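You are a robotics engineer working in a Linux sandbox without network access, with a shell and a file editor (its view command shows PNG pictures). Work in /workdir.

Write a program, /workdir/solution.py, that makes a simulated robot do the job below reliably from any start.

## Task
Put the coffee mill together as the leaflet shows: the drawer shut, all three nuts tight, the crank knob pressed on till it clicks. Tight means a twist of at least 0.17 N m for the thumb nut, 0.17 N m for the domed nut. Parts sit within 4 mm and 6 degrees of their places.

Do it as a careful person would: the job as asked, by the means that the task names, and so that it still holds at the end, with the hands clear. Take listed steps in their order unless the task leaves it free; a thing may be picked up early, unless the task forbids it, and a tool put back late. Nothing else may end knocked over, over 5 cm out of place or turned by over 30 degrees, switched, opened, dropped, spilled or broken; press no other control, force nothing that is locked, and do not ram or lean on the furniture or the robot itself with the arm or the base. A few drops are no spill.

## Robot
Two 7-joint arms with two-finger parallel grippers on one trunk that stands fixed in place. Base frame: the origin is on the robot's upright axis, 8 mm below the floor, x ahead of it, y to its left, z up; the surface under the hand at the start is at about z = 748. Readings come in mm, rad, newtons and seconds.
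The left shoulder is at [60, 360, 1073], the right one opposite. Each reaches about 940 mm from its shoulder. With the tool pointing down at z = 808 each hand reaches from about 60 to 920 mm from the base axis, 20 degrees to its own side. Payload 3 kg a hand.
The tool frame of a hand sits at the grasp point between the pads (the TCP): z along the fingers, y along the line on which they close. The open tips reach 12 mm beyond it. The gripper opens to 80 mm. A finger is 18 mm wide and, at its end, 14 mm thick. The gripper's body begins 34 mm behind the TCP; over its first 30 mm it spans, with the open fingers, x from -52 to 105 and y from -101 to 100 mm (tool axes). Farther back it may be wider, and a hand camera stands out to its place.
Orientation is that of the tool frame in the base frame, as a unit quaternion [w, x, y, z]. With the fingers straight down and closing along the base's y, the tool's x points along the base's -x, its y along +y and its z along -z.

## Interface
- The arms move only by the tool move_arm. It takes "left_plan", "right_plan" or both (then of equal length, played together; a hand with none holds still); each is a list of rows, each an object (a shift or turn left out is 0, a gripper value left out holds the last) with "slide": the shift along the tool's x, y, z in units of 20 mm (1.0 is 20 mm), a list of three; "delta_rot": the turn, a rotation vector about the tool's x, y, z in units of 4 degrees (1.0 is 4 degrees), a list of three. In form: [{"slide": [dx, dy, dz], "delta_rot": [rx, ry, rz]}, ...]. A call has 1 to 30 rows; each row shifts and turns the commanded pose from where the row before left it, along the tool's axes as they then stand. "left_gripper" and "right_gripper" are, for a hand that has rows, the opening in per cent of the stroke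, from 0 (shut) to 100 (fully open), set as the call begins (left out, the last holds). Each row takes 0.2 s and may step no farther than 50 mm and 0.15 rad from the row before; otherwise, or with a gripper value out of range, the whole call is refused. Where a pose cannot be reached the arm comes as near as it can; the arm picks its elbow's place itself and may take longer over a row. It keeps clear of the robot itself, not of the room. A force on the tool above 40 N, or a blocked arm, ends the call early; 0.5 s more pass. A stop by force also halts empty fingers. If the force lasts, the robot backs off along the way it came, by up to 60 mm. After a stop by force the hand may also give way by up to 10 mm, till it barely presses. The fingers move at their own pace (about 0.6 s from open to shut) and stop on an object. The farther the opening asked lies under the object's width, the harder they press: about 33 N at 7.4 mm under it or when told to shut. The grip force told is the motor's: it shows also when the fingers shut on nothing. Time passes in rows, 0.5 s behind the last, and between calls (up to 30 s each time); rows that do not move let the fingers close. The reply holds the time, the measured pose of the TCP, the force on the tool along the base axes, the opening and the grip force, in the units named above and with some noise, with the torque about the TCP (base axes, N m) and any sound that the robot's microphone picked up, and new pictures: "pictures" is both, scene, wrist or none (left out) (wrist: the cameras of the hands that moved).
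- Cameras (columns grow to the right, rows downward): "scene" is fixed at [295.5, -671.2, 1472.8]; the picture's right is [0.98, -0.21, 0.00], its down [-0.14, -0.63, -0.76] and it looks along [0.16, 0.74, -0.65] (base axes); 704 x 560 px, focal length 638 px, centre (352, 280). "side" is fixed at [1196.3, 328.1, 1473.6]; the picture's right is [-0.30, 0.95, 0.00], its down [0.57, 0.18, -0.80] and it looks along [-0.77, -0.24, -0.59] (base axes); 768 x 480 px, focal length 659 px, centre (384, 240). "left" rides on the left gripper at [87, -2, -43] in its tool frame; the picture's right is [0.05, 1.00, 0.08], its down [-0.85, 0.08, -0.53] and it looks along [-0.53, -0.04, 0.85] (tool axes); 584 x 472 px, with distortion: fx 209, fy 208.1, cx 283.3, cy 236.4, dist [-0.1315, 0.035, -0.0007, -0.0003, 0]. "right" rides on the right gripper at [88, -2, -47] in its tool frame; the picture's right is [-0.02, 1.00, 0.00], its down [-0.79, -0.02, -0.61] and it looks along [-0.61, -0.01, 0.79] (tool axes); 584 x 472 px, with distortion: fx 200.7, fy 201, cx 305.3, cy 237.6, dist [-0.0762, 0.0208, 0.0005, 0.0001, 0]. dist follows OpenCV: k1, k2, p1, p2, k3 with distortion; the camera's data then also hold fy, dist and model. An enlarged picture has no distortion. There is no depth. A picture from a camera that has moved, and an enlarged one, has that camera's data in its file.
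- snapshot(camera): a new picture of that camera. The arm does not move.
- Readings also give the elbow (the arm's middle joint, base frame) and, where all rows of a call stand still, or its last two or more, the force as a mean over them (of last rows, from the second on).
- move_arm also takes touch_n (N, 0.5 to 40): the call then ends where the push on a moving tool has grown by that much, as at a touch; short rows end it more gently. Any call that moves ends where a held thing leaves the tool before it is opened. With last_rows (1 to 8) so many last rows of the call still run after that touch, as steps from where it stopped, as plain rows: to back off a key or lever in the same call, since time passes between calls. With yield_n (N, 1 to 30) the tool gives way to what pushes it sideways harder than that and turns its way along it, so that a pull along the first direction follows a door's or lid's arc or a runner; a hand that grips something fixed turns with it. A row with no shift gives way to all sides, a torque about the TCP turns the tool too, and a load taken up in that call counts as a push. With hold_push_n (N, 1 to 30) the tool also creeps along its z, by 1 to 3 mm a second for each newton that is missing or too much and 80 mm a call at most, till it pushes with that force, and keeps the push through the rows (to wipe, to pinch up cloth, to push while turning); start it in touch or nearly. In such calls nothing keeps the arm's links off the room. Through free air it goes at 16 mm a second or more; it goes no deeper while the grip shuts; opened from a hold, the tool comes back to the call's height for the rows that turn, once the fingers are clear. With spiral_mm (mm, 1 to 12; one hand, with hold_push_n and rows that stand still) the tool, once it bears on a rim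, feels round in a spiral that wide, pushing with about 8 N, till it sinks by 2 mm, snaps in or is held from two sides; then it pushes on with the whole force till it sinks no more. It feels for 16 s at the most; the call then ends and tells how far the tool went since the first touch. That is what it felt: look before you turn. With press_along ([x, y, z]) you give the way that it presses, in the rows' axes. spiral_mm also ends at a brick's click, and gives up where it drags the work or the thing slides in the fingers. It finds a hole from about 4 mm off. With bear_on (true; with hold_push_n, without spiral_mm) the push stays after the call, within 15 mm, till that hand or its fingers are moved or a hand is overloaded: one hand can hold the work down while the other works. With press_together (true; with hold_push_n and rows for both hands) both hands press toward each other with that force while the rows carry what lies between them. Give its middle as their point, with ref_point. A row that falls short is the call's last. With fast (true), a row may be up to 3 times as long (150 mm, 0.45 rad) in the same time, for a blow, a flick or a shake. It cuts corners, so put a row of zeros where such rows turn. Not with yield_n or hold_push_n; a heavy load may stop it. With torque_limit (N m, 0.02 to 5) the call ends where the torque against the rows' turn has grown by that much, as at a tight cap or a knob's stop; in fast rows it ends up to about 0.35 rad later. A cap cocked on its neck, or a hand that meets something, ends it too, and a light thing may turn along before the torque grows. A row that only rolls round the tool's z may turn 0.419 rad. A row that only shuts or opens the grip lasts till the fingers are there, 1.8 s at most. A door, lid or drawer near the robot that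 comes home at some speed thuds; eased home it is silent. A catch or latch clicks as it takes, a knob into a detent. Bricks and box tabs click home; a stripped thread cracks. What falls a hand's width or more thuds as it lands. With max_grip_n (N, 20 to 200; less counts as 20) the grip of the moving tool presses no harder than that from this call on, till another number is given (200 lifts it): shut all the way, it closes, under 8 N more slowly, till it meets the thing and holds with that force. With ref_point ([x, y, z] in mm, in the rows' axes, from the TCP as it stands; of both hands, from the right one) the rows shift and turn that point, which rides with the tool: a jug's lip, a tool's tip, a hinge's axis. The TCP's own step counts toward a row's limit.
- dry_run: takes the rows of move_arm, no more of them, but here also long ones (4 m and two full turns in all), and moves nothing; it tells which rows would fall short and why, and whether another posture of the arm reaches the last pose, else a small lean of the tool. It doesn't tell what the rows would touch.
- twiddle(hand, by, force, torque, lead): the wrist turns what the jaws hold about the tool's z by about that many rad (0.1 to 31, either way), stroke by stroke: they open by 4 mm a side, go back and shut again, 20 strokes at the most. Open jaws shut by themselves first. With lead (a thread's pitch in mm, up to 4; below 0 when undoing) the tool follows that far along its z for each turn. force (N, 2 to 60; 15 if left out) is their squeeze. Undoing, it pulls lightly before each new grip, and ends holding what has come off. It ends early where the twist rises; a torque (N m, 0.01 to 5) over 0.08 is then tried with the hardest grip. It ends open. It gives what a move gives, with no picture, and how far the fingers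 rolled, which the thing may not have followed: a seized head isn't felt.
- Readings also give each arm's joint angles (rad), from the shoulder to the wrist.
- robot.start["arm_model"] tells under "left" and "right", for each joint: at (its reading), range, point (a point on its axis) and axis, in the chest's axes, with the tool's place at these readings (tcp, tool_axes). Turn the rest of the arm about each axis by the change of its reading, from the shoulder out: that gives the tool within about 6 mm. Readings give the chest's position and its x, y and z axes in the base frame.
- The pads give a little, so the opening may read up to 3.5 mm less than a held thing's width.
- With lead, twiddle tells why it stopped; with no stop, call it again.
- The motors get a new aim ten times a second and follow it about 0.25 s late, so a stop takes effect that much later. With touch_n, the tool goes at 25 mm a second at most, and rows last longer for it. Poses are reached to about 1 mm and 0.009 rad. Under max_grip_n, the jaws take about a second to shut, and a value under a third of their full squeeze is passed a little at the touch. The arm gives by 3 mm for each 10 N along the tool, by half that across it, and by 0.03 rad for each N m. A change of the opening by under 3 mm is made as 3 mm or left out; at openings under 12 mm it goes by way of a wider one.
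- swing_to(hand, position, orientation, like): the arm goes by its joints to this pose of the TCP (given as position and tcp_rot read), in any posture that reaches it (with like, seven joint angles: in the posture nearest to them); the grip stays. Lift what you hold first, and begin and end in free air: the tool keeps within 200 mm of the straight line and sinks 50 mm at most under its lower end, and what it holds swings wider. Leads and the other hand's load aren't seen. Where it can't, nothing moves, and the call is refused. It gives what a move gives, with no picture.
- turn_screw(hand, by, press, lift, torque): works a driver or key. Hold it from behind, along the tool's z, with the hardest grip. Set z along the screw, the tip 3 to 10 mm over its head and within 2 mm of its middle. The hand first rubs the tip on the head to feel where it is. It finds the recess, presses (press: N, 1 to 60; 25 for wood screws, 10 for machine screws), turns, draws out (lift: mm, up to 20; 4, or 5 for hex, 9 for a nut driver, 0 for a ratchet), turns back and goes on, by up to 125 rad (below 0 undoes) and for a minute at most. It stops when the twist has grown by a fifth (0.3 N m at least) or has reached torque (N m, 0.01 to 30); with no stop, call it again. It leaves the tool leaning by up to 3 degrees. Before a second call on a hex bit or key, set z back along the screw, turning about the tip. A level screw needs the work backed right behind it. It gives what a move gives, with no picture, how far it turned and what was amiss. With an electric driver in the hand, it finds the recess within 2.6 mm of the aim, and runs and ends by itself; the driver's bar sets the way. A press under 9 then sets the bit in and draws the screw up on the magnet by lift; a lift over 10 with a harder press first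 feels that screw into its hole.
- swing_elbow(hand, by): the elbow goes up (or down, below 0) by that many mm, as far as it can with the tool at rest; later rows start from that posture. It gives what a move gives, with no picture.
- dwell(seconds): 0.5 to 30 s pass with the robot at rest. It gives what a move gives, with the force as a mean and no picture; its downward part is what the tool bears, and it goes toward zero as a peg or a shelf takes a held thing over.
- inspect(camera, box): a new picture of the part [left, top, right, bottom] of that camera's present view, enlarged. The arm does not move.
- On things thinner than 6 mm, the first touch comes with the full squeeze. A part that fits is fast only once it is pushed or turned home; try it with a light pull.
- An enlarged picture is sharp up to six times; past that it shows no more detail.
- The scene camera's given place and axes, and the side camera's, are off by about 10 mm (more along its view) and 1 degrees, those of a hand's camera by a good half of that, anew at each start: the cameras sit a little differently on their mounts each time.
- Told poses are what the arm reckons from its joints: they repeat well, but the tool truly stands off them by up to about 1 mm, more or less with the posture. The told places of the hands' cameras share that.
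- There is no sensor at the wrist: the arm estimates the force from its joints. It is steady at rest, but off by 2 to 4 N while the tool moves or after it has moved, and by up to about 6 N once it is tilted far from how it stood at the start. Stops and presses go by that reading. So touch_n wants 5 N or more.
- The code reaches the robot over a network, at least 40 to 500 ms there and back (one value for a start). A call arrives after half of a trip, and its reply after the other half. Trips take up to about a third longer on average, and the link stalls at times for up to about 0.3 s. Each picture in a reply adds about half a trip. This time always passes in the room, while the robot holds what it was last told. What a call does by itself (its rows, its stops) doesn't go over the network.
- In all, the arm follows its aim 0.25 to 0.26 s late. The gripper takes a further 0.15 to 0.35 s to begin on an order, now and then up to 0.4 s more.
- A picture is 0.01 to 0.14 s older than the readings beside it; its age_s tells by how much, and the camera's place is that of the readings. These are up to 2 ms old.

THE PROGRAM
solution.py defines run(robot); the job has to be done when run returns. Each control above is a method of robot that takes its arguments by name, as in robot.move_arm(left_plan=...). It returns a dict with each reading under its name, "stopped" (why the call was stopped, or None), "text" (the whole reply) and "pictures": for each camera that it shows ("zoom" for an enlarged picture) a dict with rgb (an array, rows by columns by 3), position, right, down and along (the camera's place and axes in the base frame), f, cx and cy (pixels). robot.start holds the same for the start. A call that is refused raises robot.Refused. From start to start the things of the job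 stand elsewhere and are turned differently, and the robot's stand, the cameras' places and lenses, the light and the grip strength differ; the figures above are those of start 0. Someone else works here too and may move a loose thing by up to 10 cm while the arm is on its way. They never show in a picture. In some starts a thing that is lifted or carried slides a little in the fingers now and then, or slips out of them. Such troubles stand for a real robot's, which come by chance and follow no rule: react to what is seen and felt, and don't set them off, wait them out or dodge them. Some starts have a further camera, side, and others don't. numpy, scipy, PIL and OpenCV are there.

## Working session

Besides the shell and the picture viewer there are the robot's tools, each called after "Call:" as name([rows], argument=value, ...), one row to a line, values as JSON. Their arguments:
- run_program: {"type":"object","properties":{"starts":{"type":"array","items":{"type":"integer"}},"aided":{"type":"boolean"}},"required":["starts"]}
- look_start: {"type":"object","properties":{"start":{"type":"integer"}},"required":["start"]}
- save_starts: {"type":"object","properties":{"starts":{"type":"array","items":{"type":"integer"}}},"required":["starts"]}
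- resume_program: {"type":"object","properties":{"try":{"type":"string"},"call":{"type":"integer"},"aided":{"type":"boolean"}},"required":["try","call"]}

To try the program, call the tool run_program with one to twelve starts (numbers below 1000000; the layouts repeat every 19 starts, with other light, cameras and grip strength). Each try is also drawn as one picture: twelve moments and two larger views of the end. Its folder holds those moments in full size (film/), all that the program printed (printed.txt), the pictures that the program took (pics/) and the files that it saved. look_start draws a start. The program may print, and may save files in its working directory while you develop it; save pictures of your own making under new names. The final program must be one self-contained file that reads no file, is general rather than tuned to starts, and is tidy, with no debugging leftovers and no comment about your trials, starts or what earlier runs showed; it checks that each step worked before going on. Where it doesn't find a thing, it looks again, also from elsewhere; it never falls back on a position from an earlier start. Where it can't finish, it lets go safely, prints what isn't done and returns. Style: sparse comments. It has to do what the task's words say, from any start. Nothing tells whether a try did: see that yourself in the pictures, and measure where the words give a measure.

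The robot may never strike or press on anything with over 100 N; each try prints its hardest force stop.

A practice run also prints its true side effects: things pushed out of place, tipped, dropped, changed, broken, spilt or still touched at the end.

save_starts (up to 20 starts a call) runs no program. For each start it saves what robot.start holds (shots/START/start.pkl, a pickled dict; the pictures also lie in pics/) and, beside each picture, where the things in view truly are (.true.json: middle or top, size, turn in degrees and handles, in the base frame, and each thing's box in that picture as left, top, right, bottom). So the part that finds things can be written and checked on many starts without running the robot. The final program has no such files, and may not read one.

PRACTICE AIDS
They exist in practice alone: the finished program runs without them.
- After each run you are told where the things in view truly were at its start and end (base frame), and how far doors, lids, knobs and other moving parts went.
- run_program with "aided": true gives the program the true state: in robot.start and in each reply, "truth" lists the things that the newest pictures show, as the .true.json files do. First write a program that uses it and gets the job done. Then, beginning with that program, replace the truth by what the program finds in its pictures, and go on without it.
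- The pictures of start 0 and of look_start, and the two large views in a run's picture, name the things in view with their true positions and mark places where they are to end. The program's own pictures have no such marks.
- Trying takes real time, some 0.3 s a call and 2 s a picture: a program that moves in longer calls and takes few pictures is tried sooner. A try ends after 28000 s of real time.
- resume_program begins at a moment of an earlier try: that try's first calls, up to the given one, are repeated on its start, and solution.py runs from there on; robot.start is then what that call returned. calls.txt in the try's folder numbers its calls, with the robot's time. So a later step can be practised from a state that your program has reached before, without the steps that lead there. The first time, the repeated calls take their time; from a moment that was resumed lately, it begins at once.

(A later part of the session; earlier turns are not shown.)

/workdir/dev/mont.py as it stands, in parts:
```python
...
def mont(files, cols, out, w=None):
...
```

View /workdir/v/a.png

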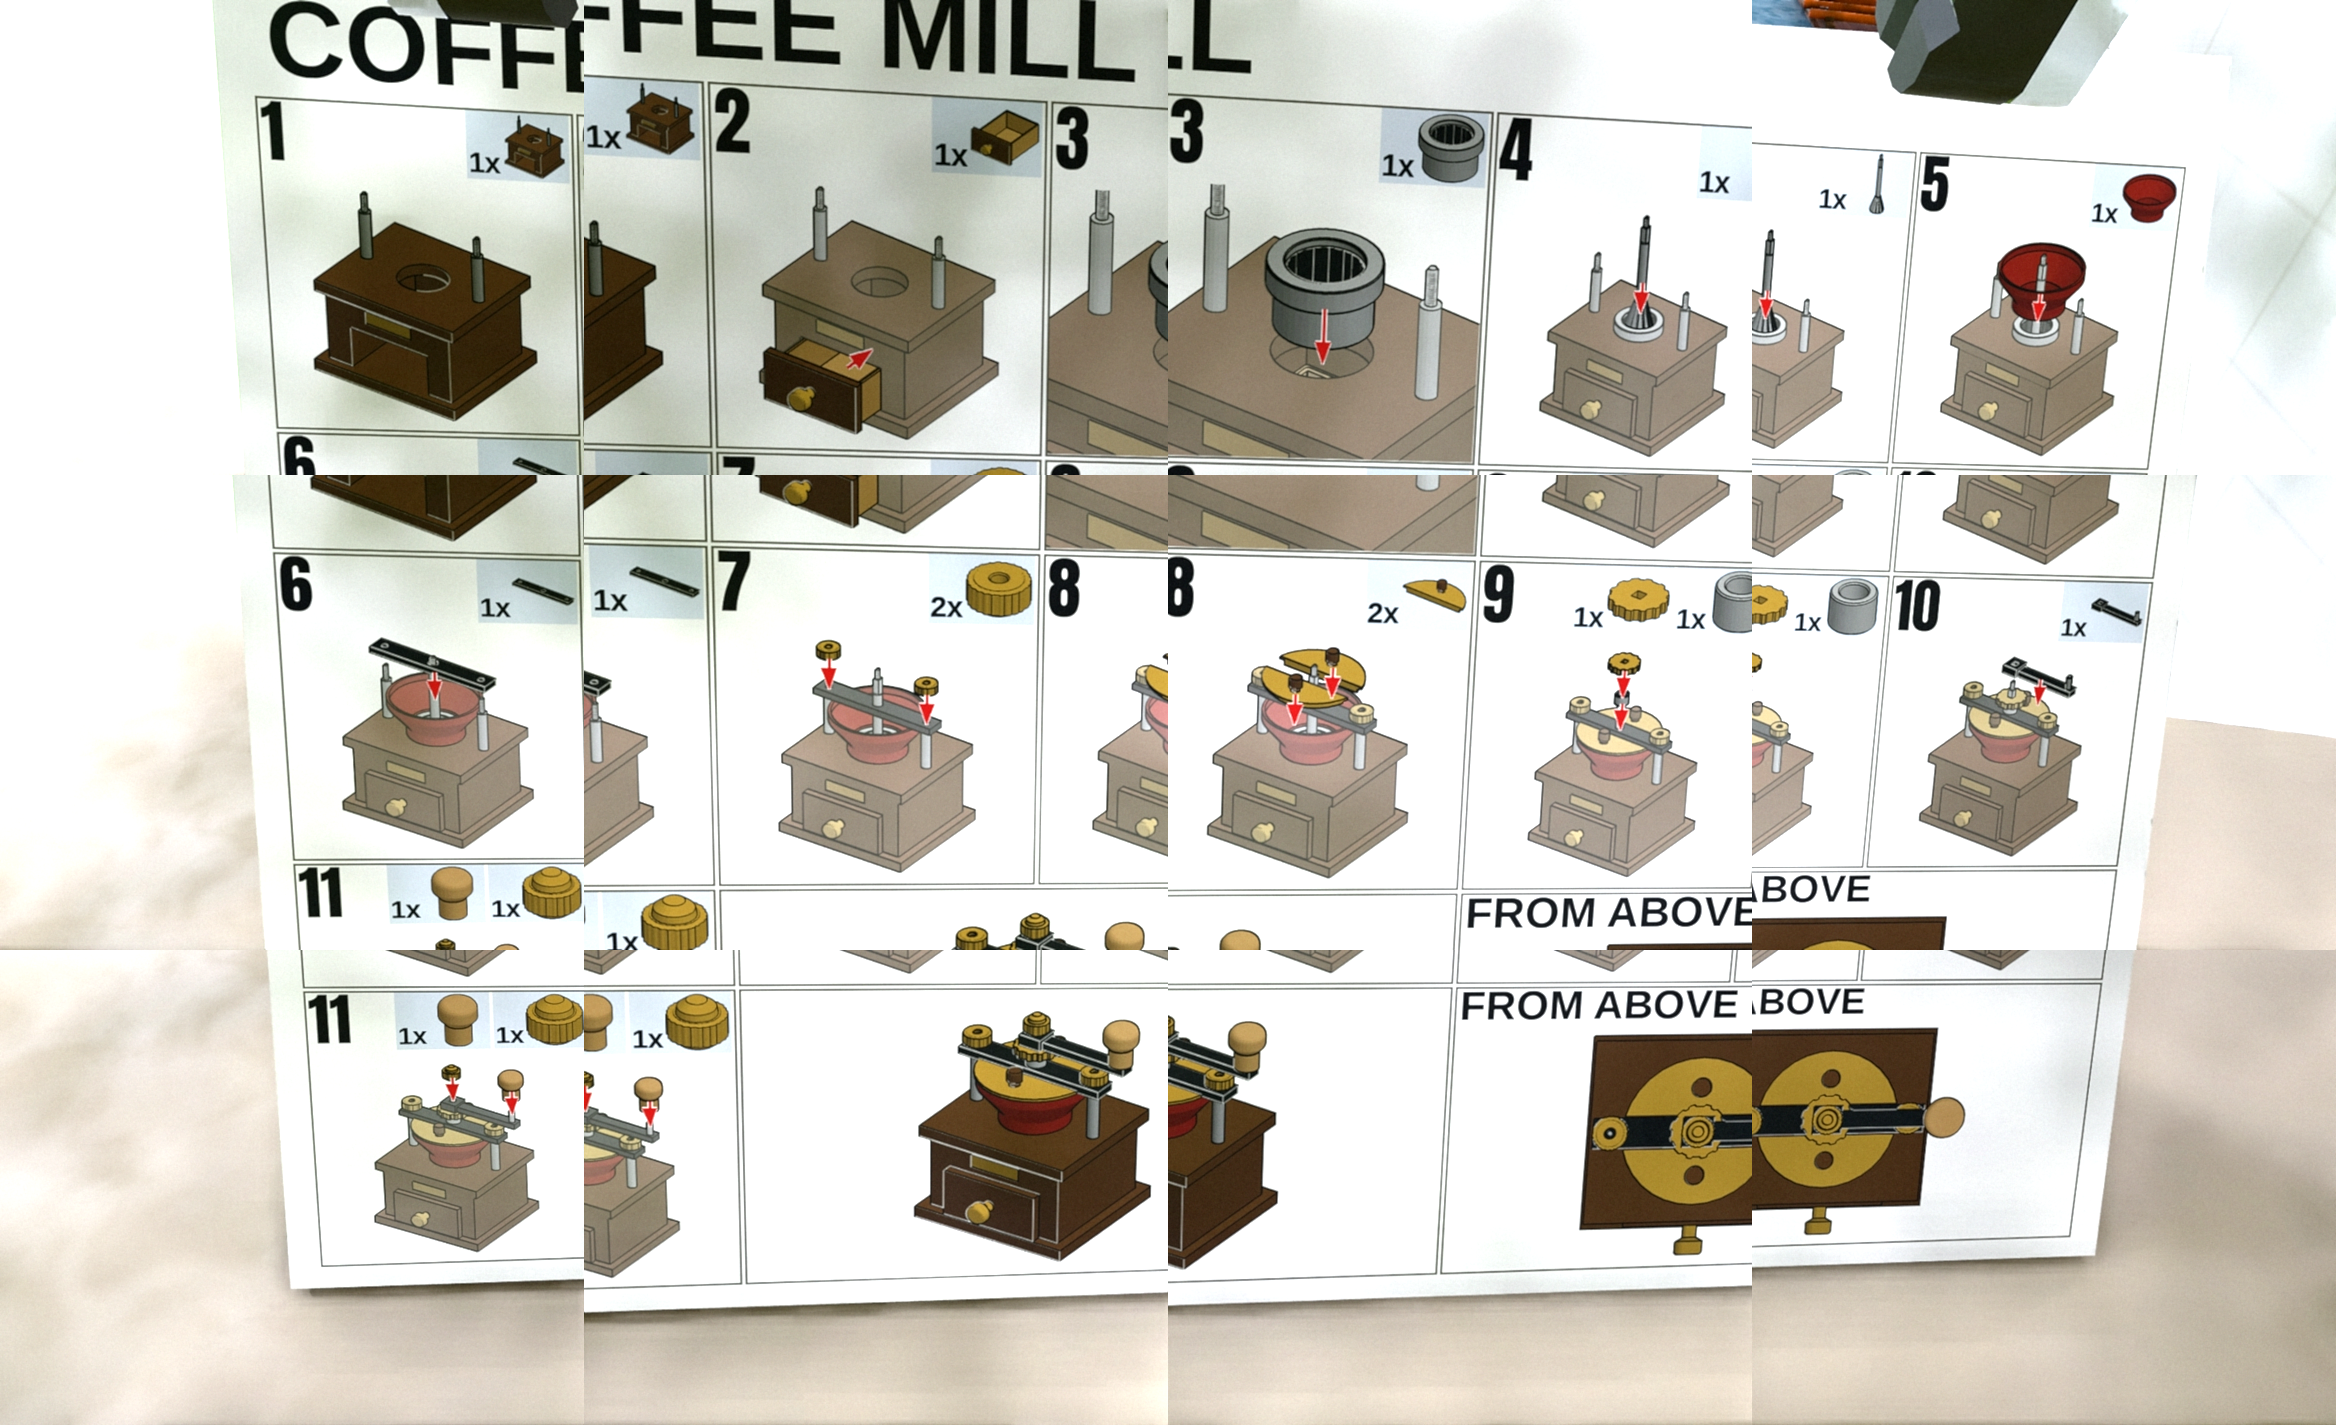

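```bash
cd /workdir; which gcc g++ cc; pip list 2>/dev/null | head -40; cat > lib0.py <<'E'
import numpy as np, cv2, pickle, os, time
from scipy.spatial.transform import Rotation as Rot
def rz(a): return Rot.from_euler('z',a,degrees=True).as_matrix()
def ry(a): return Rot.from_euler('y',a,degrees=True).as_matrix()
def rx(a): return Rot.from_euler('x',a,degrees=True).as_matrix()
DOWN=np.diag([-1.,1,-1])
LOG=[]
class Arm:
    def __init__(s,robot,side):
        s.robot,s.side=robot,side; s.take(robot.start)
        pic=robot.start['pictures'].get(side) or robot.snapshot(camera=side)['pictures'][side]
        Rc=np.array([pic['right'],pic['down'],pic['along']]).T
        s.cR=s.R.T@Rc; s.cp=s.R.T@(pic['position']-s.p); s.pic=pic
    def take(s,r):
        s.r=r; s.p=np.array(r[s.side+'_position']); q=r[s.side+'_tcp_rot']; s.R=Rot.from_quat([*q[1:],q[0]]).as_matrix()
        s.F=np.array(r[s.side+'_ft_force']); s.w=r[s.side+'_grip_width']; s.q=np.array(r[s.side+'_joint angles'])
    def rows(s,rows,grip=None,**kw):
        if grip is not None: kw[s.side+'_gripper']=grip/0.8
        r=s.robot.move_arm(**{s.side+'_plan':rows},**kw); s.take(r); return r
    def move(s,p,R=None,step=40,turn=0.14,**kw):
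        p=np.array(p,float); R=s.R if R is None else R
        p0,R0=s.p,s.R; rv=Rot.from_matrix(R0.T@R).as_rotvec()
        n=int(max(1,np.ceil(np.linalg.norm(p-p0)/step),np.ceil(np.linalg.norm(rv)/turn)))
        rows=[{'slide':((R0@Rot.from_rotvec(rv*i/n).as_matrix()).T@(p-p0)/n/20).tolist(),'delta_rot':(np.degrees(rv)/n/4).tolist()} for i in range(n)]
        for k in range(0,n,30):
            r=s.rows(rows[k:k+30],**kw)
            if r['stopped']: print('STOP',r['stopped']); break
        return r
    def box(s,pts):
        Rc=s.R@s.cR; pc=s.p+s.R@s.cp; c=s.pic
        X=(np.array(pts,float)-pc)@Rc
        K=np.array([[c['f'],0,c['cx']],[0,c['fy'],c['cy']],[0,0,1]])
        u=cv2.projectPoints(X,np.zeros(3),np.zeros(3),K,np.array(c['dist']))[0][:,0]
        lo,hi=u.min(0),u.max(0); m=(lo+hi)/2; h=max((hi-lo)[0]/584,(hi-lo)[1]/472,1/6.)*np.array([292,236.])
        h=np.minimum(h,[292,236]); m=np.clip(m,h,np.array([584,472])-h)
        return [int(round(v)) for v in (*(m-h),*(m+h))]
    def look(s,c,rad,tag):
        rad=np.ones(3)*rad
        pts=np.array(c)+np.vstack([np.diag(rad),-np.diag(rad)])
        b=s.box(pts)
        r=s.robot.inspect(camera=s.side,box=b); z=dict(r['pictures']['zoom'])
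        z.update(tag=tag,side=s.side,p=s.p,R=s.R,q=s.q,w=s.w,box=b,truth=r.get('truth')); LOG.append(z); return z
def save(name='log.pkl'): pickle.dump(LOG,open(name,'wb'))
E
cat > solution.py <<'E'
import sys; sys.path.insert(0,'/workdir')
from lib0 import *
def run(robot):
    print(os.getcwd(), os.cpu_count())
    t0=time.time()
    T=robot.start['truth']; print(type(T), T if not isinstance(T,list) else T[0])
    if isinstance(T,dict): T=T['things']
    L,R=Arm(robot,'left'),Arm(robot,'right')
    R.move([330,-480,1150],DOWN)
    print(R.p, time.time()-t0)
    for i in range(5):
        R.rows([{}]); print('zero',R.p,R.F,R.r['t'], R.r['right_tcp_rot'])
    for i in range(5):
        R.rows([{'slide':[0.01,0,0]}]); print('0.2',R.p,R.F)
    for i in range(3):
        R.move([330,-480,1150],DOWN); print('abs',R.p,R.F)
    print(R.r.keys(), time.time()-t0)
    c=np.array([t for t in T if t['name']=='mill case'][0]['centre'])
    A=L
    for yaw,tilt,roll,d in ((0,0,0,0),(60,0,0,0),(110,0,0,40),(30,-25,0,100),(-30,25,0,-100),(-60,0,20,0),(-120,0,0,0),(-170,0,0,40),(-90,-20,0,100)):
        Rm=rz(yaw)@ry(tilt)@rx(roll)@DOWN; p=c+[0,0,150]-rz(yaw)@[d,0,0]
        A.move(p,Rm); print(yaw,(A.p-p).round(1),Rot.from_matrix(Rm.T@A.R).as_rotvec().round(4),A.q,A.F)
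        A.look(c,110,'case')
    print(time.time()-t0)
    for t in T:
        c=np.array(t['centre'])
        if t['name']=='mill case': continue
        if c[1]>0:
            A=L
            for d in (87,-100):
                A.move([c[0]+d,c[1],945],DOWN); A.look(c,max(t['size'])*0.62,t['name'])
    L.move([330,480,1150],DOWN)
    for w in (80,30,0):
        L.rows([{}]*3,grip=w); L.look(L.p,w/2+25,'finger')
    L.rows([{}]*3,grip=80)
    for t in T:
        c=np.array(t['centre'])
        if c[1]<=0:
            A=R
            for d in (87,-100):
                A.move([c[0]+d,c[1],945 if c[1]>-120 else 830],DOWN); A.look(c,max(t['size'])*0.62,t['name'])
            A.move([A.p[0],A.p[1],945])
    print(time.time()-t0)
    save()
E
```

```text
which: no gcc in (/usr/local/sbin:/usr/local/bin:/usr/sbin:/usr/bin:/sbin:/bin)
which: no g++ in (/usr/local/sbin:/usr/local/bin:/usr/sbin:/usr/bin:/sbin:/bin)
which: no cc in (/usr/local/sbin:/usr/local/bin:/usr/sbin:/usr/bin:/sbin:/bin)
```

Call:
run_program(starts=[0], aided=true)

```text
start 0: the program ran to its end; ended at 152 s after 108 calls; force stops 0; side effects: none; picture: runs/004_start0/film.png
truly, at the start (base frame, mm): mill case middle [518.0, 129.0, 829.0], turned -87.0 degrees; grounds drawer middle [349.0, 480.0, 771.0], turned 56.0 degrees; burr ring middle [494.0, 494.0, 764.0], turned -21.0 degrees; burr spindle middle [474.0, 357.0, 818.0], turned 75.0 degrees; bean hopper middle [331.0, 234.0, 771.0], turned -78.0 degrees; bridge bar middle [586.0, -109.0, 765.0], turned -116.0 degrees; half lid middle [371.0, -138.0, 760.0], turned -104.0 degrees; half lid middle [730.0, -178.0, 760.0], turned -74.0 degrees; spacer sleeve middle [336.0, -11.0, 754.0], turned 142.0 degrees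; setting ring middle [647.0, 134.0, 752.0], turned -1.0 degrees; crank arm middle [301.0, 41.0, 760.0], turned -98.0 degrees; thumb nut middle [667.0, 73.0, 754.0], turned 68.0 degrees; thumb nut middle [616.0, -193.0, 754.0], turned 39.0 degrees; domed nut middle [665.0, -218.0, 757.0], turned 74.0 degrees; crank knob middle [476.0, -273.0, 762.0], turned -137.0 degrees; parts rest middle [563.0, -98.0, 754.0], turned -116.0 degrees
truly, at the end (base frame, mm): mill case middle [518.0, 129.0, 829.0], turned -87.0 degrees; grounds drawer middle [349.0, 480.0, 771.0], turned 56.0 degrees; burr ring middle [494.0, 494.0, 764.0], turned -21.0 degrees; burr spindle middle [474.0, 357.0, 818.0], turned 75.0 degrees; bean hopper middle [331.0, 234.0, 771.0], turned -78.0 degrees; bridge bar middle [586.0, -109.0, 765.0], turned -116.0 degrees; half lid middle [371.0, -138.0, 760.0], turned -104.0 degrees; half lid middle [730.0, -178.0, 760.0], turned -74.0 degrees; spacer sleeve middle [336.0, -11.0, 754.0], turned 142.0 degrees; setting ring middle [647.0, 134.0, 752.0], turned -1.0 degrees; crank arm middle [301.0, 41.0, 760.0], turned -98.0 degrees; thumb nut middle [667.0, 73.0, 754.0], turned 68.0 degrees; thumb nut middle [616.0, -193.0, 754.0], turned 39.0 degrees; domed nut middle [665.0, -218.0, 757.0], turned 74.0 degrees; crank knob middle [476.0, -273.0, 762.0], turned -137.0 degrees; parts rest middle [563.0, -98.0, 754.0], turned -116.0 degrees
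/workdir/runs/004_start0 2
<class 'list'> {'name': 'mill case', 'centre': [518.0, 129.0, 829.0], 'size': [149.0, 134.0, 162.0], 'yaw': -87.0, 'tilt': 0, 'foot_top_z': [748.0, 910.0]}
[ 331.5 -478.6 1150.2] 1.7842636108398438
zero [ 330.2 -479.4 1150.2] [-2.   0.5 -1.1] 5.3 [0.0, 0.0, 1.0, 0.0]
zero [ 330.1 -479.4 1150.3] [-2.1  0.5 -1.1] 6.3 [0.0, 0.0, 1.0, 0.0]
zero [ 330.1 -479.4 1150.3] [-2.1  0.4 -1. ] 7.4 [0.0, 0.0, 1.0, 0.0]
zero [ 330.1 -479.4 1150.3] [-2.1  0.5 -1. ] 8.4 [0.0, 0.0, 1.0, 0.0]
zero [ 330.1 -479.4 1150.3] [-2.1  0.5 -1.2] 9.3 [0.0, 0.0, 1.0, 0.0]
0.2 [ 330.1 -479.4 1150.3] [-2.1  0.5 -1. ]
0.2 [ 330.1 -479.4 1150.3] [-2.1  0.5 -1. ]
0.2 [ 330.1 -479.4 1150.3] [-2.1  0.5 -1.2]
0.2 [ 329.2 -479.2 1150.3] [-1.7  0.9 -0.6]
0.2 [ 329.2 -479.3 1150.3] [-1.5  0.8 -0.6]
abs [ 330.4 -479.6 1150.3] [-2.   0.8 -0.7]
abs [ 330.2 -480.1 1150.2] [-1.8  1.1 -0.9]
abs [ 330.2 -480.1 1150.2] [-1.8  1.1 -0.9]
dict_keys(['stopped', 'text', 't', 'left_position', 'left_tcp_rot', 'left_ft_force', 'left_torque', 'left_grip_width', 'left_finger_force', 'left_joint angles', 'left_elbow', 'right_position', 'right_tcp_rot', 'right_ft_force', 'right_torque', 'right_grip_width', 'right_finger_force', 'right_joint angles', 'right_elbow', "right joints allow a turn about the tool's z of", 'chest position', 'chest axes', 'truth', 'pictures']) 8.29758071899414
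0 [-0.3  0.4  0.1] [-0.002  0.002 -0.002] [ 0.166  0.019  0.302  2.302 -0.009  0.824  0.475] [1.  0.  0.9]
60 [ 0.5 -0.6  0.4] [ 0.0003 -0.0045 -0.    ] [ 0.18   0.019  0.288  2.302 -0.01   0.822  1.524] [ 0.4 -1.2 -1.6]
110 [0.1 1.  0.1] [-0.0021  0.0039 -0.0036] [ 1.871  0.593 -1.454  2.157  0.709  1.033  1.951] [-0.3 -0.7  0.1]
30 [-0.2 -0.1  0.4] [0.0007 0.0021 0.0057] [ 2.571  0.613 -1.78   2.562  0.316  0.621  1.054] [-1.  -1.1 -2. ]
-30 [-1.3  0.2 -0.1] [-0.0044  0.0012  0.0022] [ 1.063  0.714 -0.791  1.443  0.386  1.62  -0.297] [ 0.2 -2.8  0.4]
-60 [ 0.8 -0.6  0.1] [ 0.0005  0.0007 -0.008 ] [ 1.684 -0.072 -1.162  2.403 -0.607  0.675 -0.059] [-1.3 -1.3  0.7]
-120 [ 0.2 -1.2 -0.4] [ 0.001  -0.0017  0.0116] [ 2.129 -0.297 -1.635  2.286 -0.386  0.874 -1.358] [ 0.3 -1.8 -1. ]
-170 [-0.5  1.5  0.5] [-0.0018 -0.0022 -0.0097] [ 2.225 -0.557 -1.714  2.154 -0.663  1.012 -2.079] [ 0.4 -1.1 -0.9]
-90 [ 0.6  0.4 -0.2] [-0.0025  0.0023  0.0019] [ 1.559 -0.492 -1.375  2.485 -0.222  0.7   -1.215] [-0.3 -0.7 -0.9]
26.467954635620117
93.25335121154785
```

```bash
cd /workdir; python3 - <<'E'
import pickle,cv2,sys,numpy as np
sys.path.insert(0,'dev'); from mont import mont
L=pickle.load(open('runs/004_start0/log.pkl','rb'))
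for i,z in enumerate(L): print(i,z['tag'],z['side'],z['box'],z['f'],z['rgb'].shape)
g=lambda z:(255*(z['rgb'][...,::-1]/255.)**0.7).astype(np.uint8)
mont([g(z) for z in L[:9]],3,'v/a.png',460)
mont([g(z) for z in L[9:25]],4,'v/b.png',500)
mont([g(z) for z in L[25:41]],4,'v/c.png',500)
E
```

```text
0 case left [167, 81, 425, 289] 423.2 (475, 584, 3)
1 case left [191, 98, 427, 289] 468.6 (475, 584, 3)
2 case left [172, 145, 400, 330] 499.1 (475, 584, 3)
3 case left [186, 154, 384, 314] 586.4 (475, 584, 3)
4 case left [187, 85, 412, 267] 489.9 (475, 584, 3)
5 case left [105, 100, 338, 289] 465.4 (475, 584, 3)
6 case left [190, 97, 426, 288] 468.4 (475, 584, 3)
7 case left [171, 137, 409, 329] 477.1 (475, 584, 3)
8 case left [183, 148, 403, 326] 518.9 (475, 584, 3)
9 grounds drawer left [181, 0, 427, 199] 427.7 (475, 584, 3)
10 grounds drawer left [225, 200, 356, 306] 904.9 (475, 584, 3)
11 burr ring left [254, 72, 351, 151] 1066.6 (475, 584, 3)
12 burr ring left [242, 224, 340, 303] 1217.7 (475, 584, 3)
13 burr spindle left [116, 0, 493, 305] 285.2 (475, 584, 3)
14 burr spindle left [203, 230, 374, 368] 661.9 (475, 584, 3)
15 bean hopper left [211, 30, 395, 179] 560.3 (475, 584, 3)
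16 bean hopper left [242, 200, 343, 282] 1185.0 (475, 584, 3)
17 setting ring left [254, 74, 351, 152] 1083.0 (475, 584, 3)
18 setting ring left [243, 219, 341, 298] 1220.2 (475, 584, 3)
19 crank arm left [215, 35, 393, 178] 583.7 (475, 584, 3)
20 crank arm left [242, 220, 339, 299] 1224.9 (475, 584, 3)
21 thumb nut left [254, 75, 351, 153] 1085.5 (475, 584, 3)
22 thumb nut left [242, 220, 340, 299] 1220.2 (475, 584, 3)
23 finger left [0, 0, 584, 472] 183.8 (475, 584, 3)
24 finger left [150, 252, 423, 472] 389.6 (475, 584, 3)
25 finger left [211, 311, 361, 432] 681.7 (475, 584, 3)
26 bridge bar right [150, 0, 463, 253] 349.5 (475, 584, 3)
27 bridge bar right [243, 187, 374, 293] 882.7 (475, 584, 3)
28 half lid right [35, 0, 580, 441] 200.4 (475, 584, 3)
29 half lid right [244, 268, 379, 377] 831.2 (475, 584, 3)
30 half lid right [26, 0, 584, 450] 196.0 (475, 584, 3)
31 half lid right [243, 269, 379, 379] 822.2 (475, 584, 3)
32 spacer sleeve right [258, 48, 355, 127] 1080.4 (475, 584, 3)
33 spacer sleeve right [260, 198, 358, 277] 1186.3 (475, 584, 3)
34 thumb nut right [255, 46, 352, 125] 1078.2 (475, 584, 3)
35 thumb nut right [262, 268, 359, 346] 1177.7 (475, 584, 3)
36 domed nut right [258, 48, 355, 127] 1080.4 (475, 584, 3)
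37 domed nut right [261, 270, 358, 349] 1165.7 (475, 584, 3)
38 crank knob right [229, 16, 387, 144] 666.5 (475, 584, 3)
39 crank knob right [262, 276, 360, 355] 1159.3 (475, 584, 3)
40 parts rest right [173, 0, 440, 216] 407.8 (475, 584, 3)
41 parts rest right [251, 188, 366, 281] 1008.0 (475, 584, 3)
```

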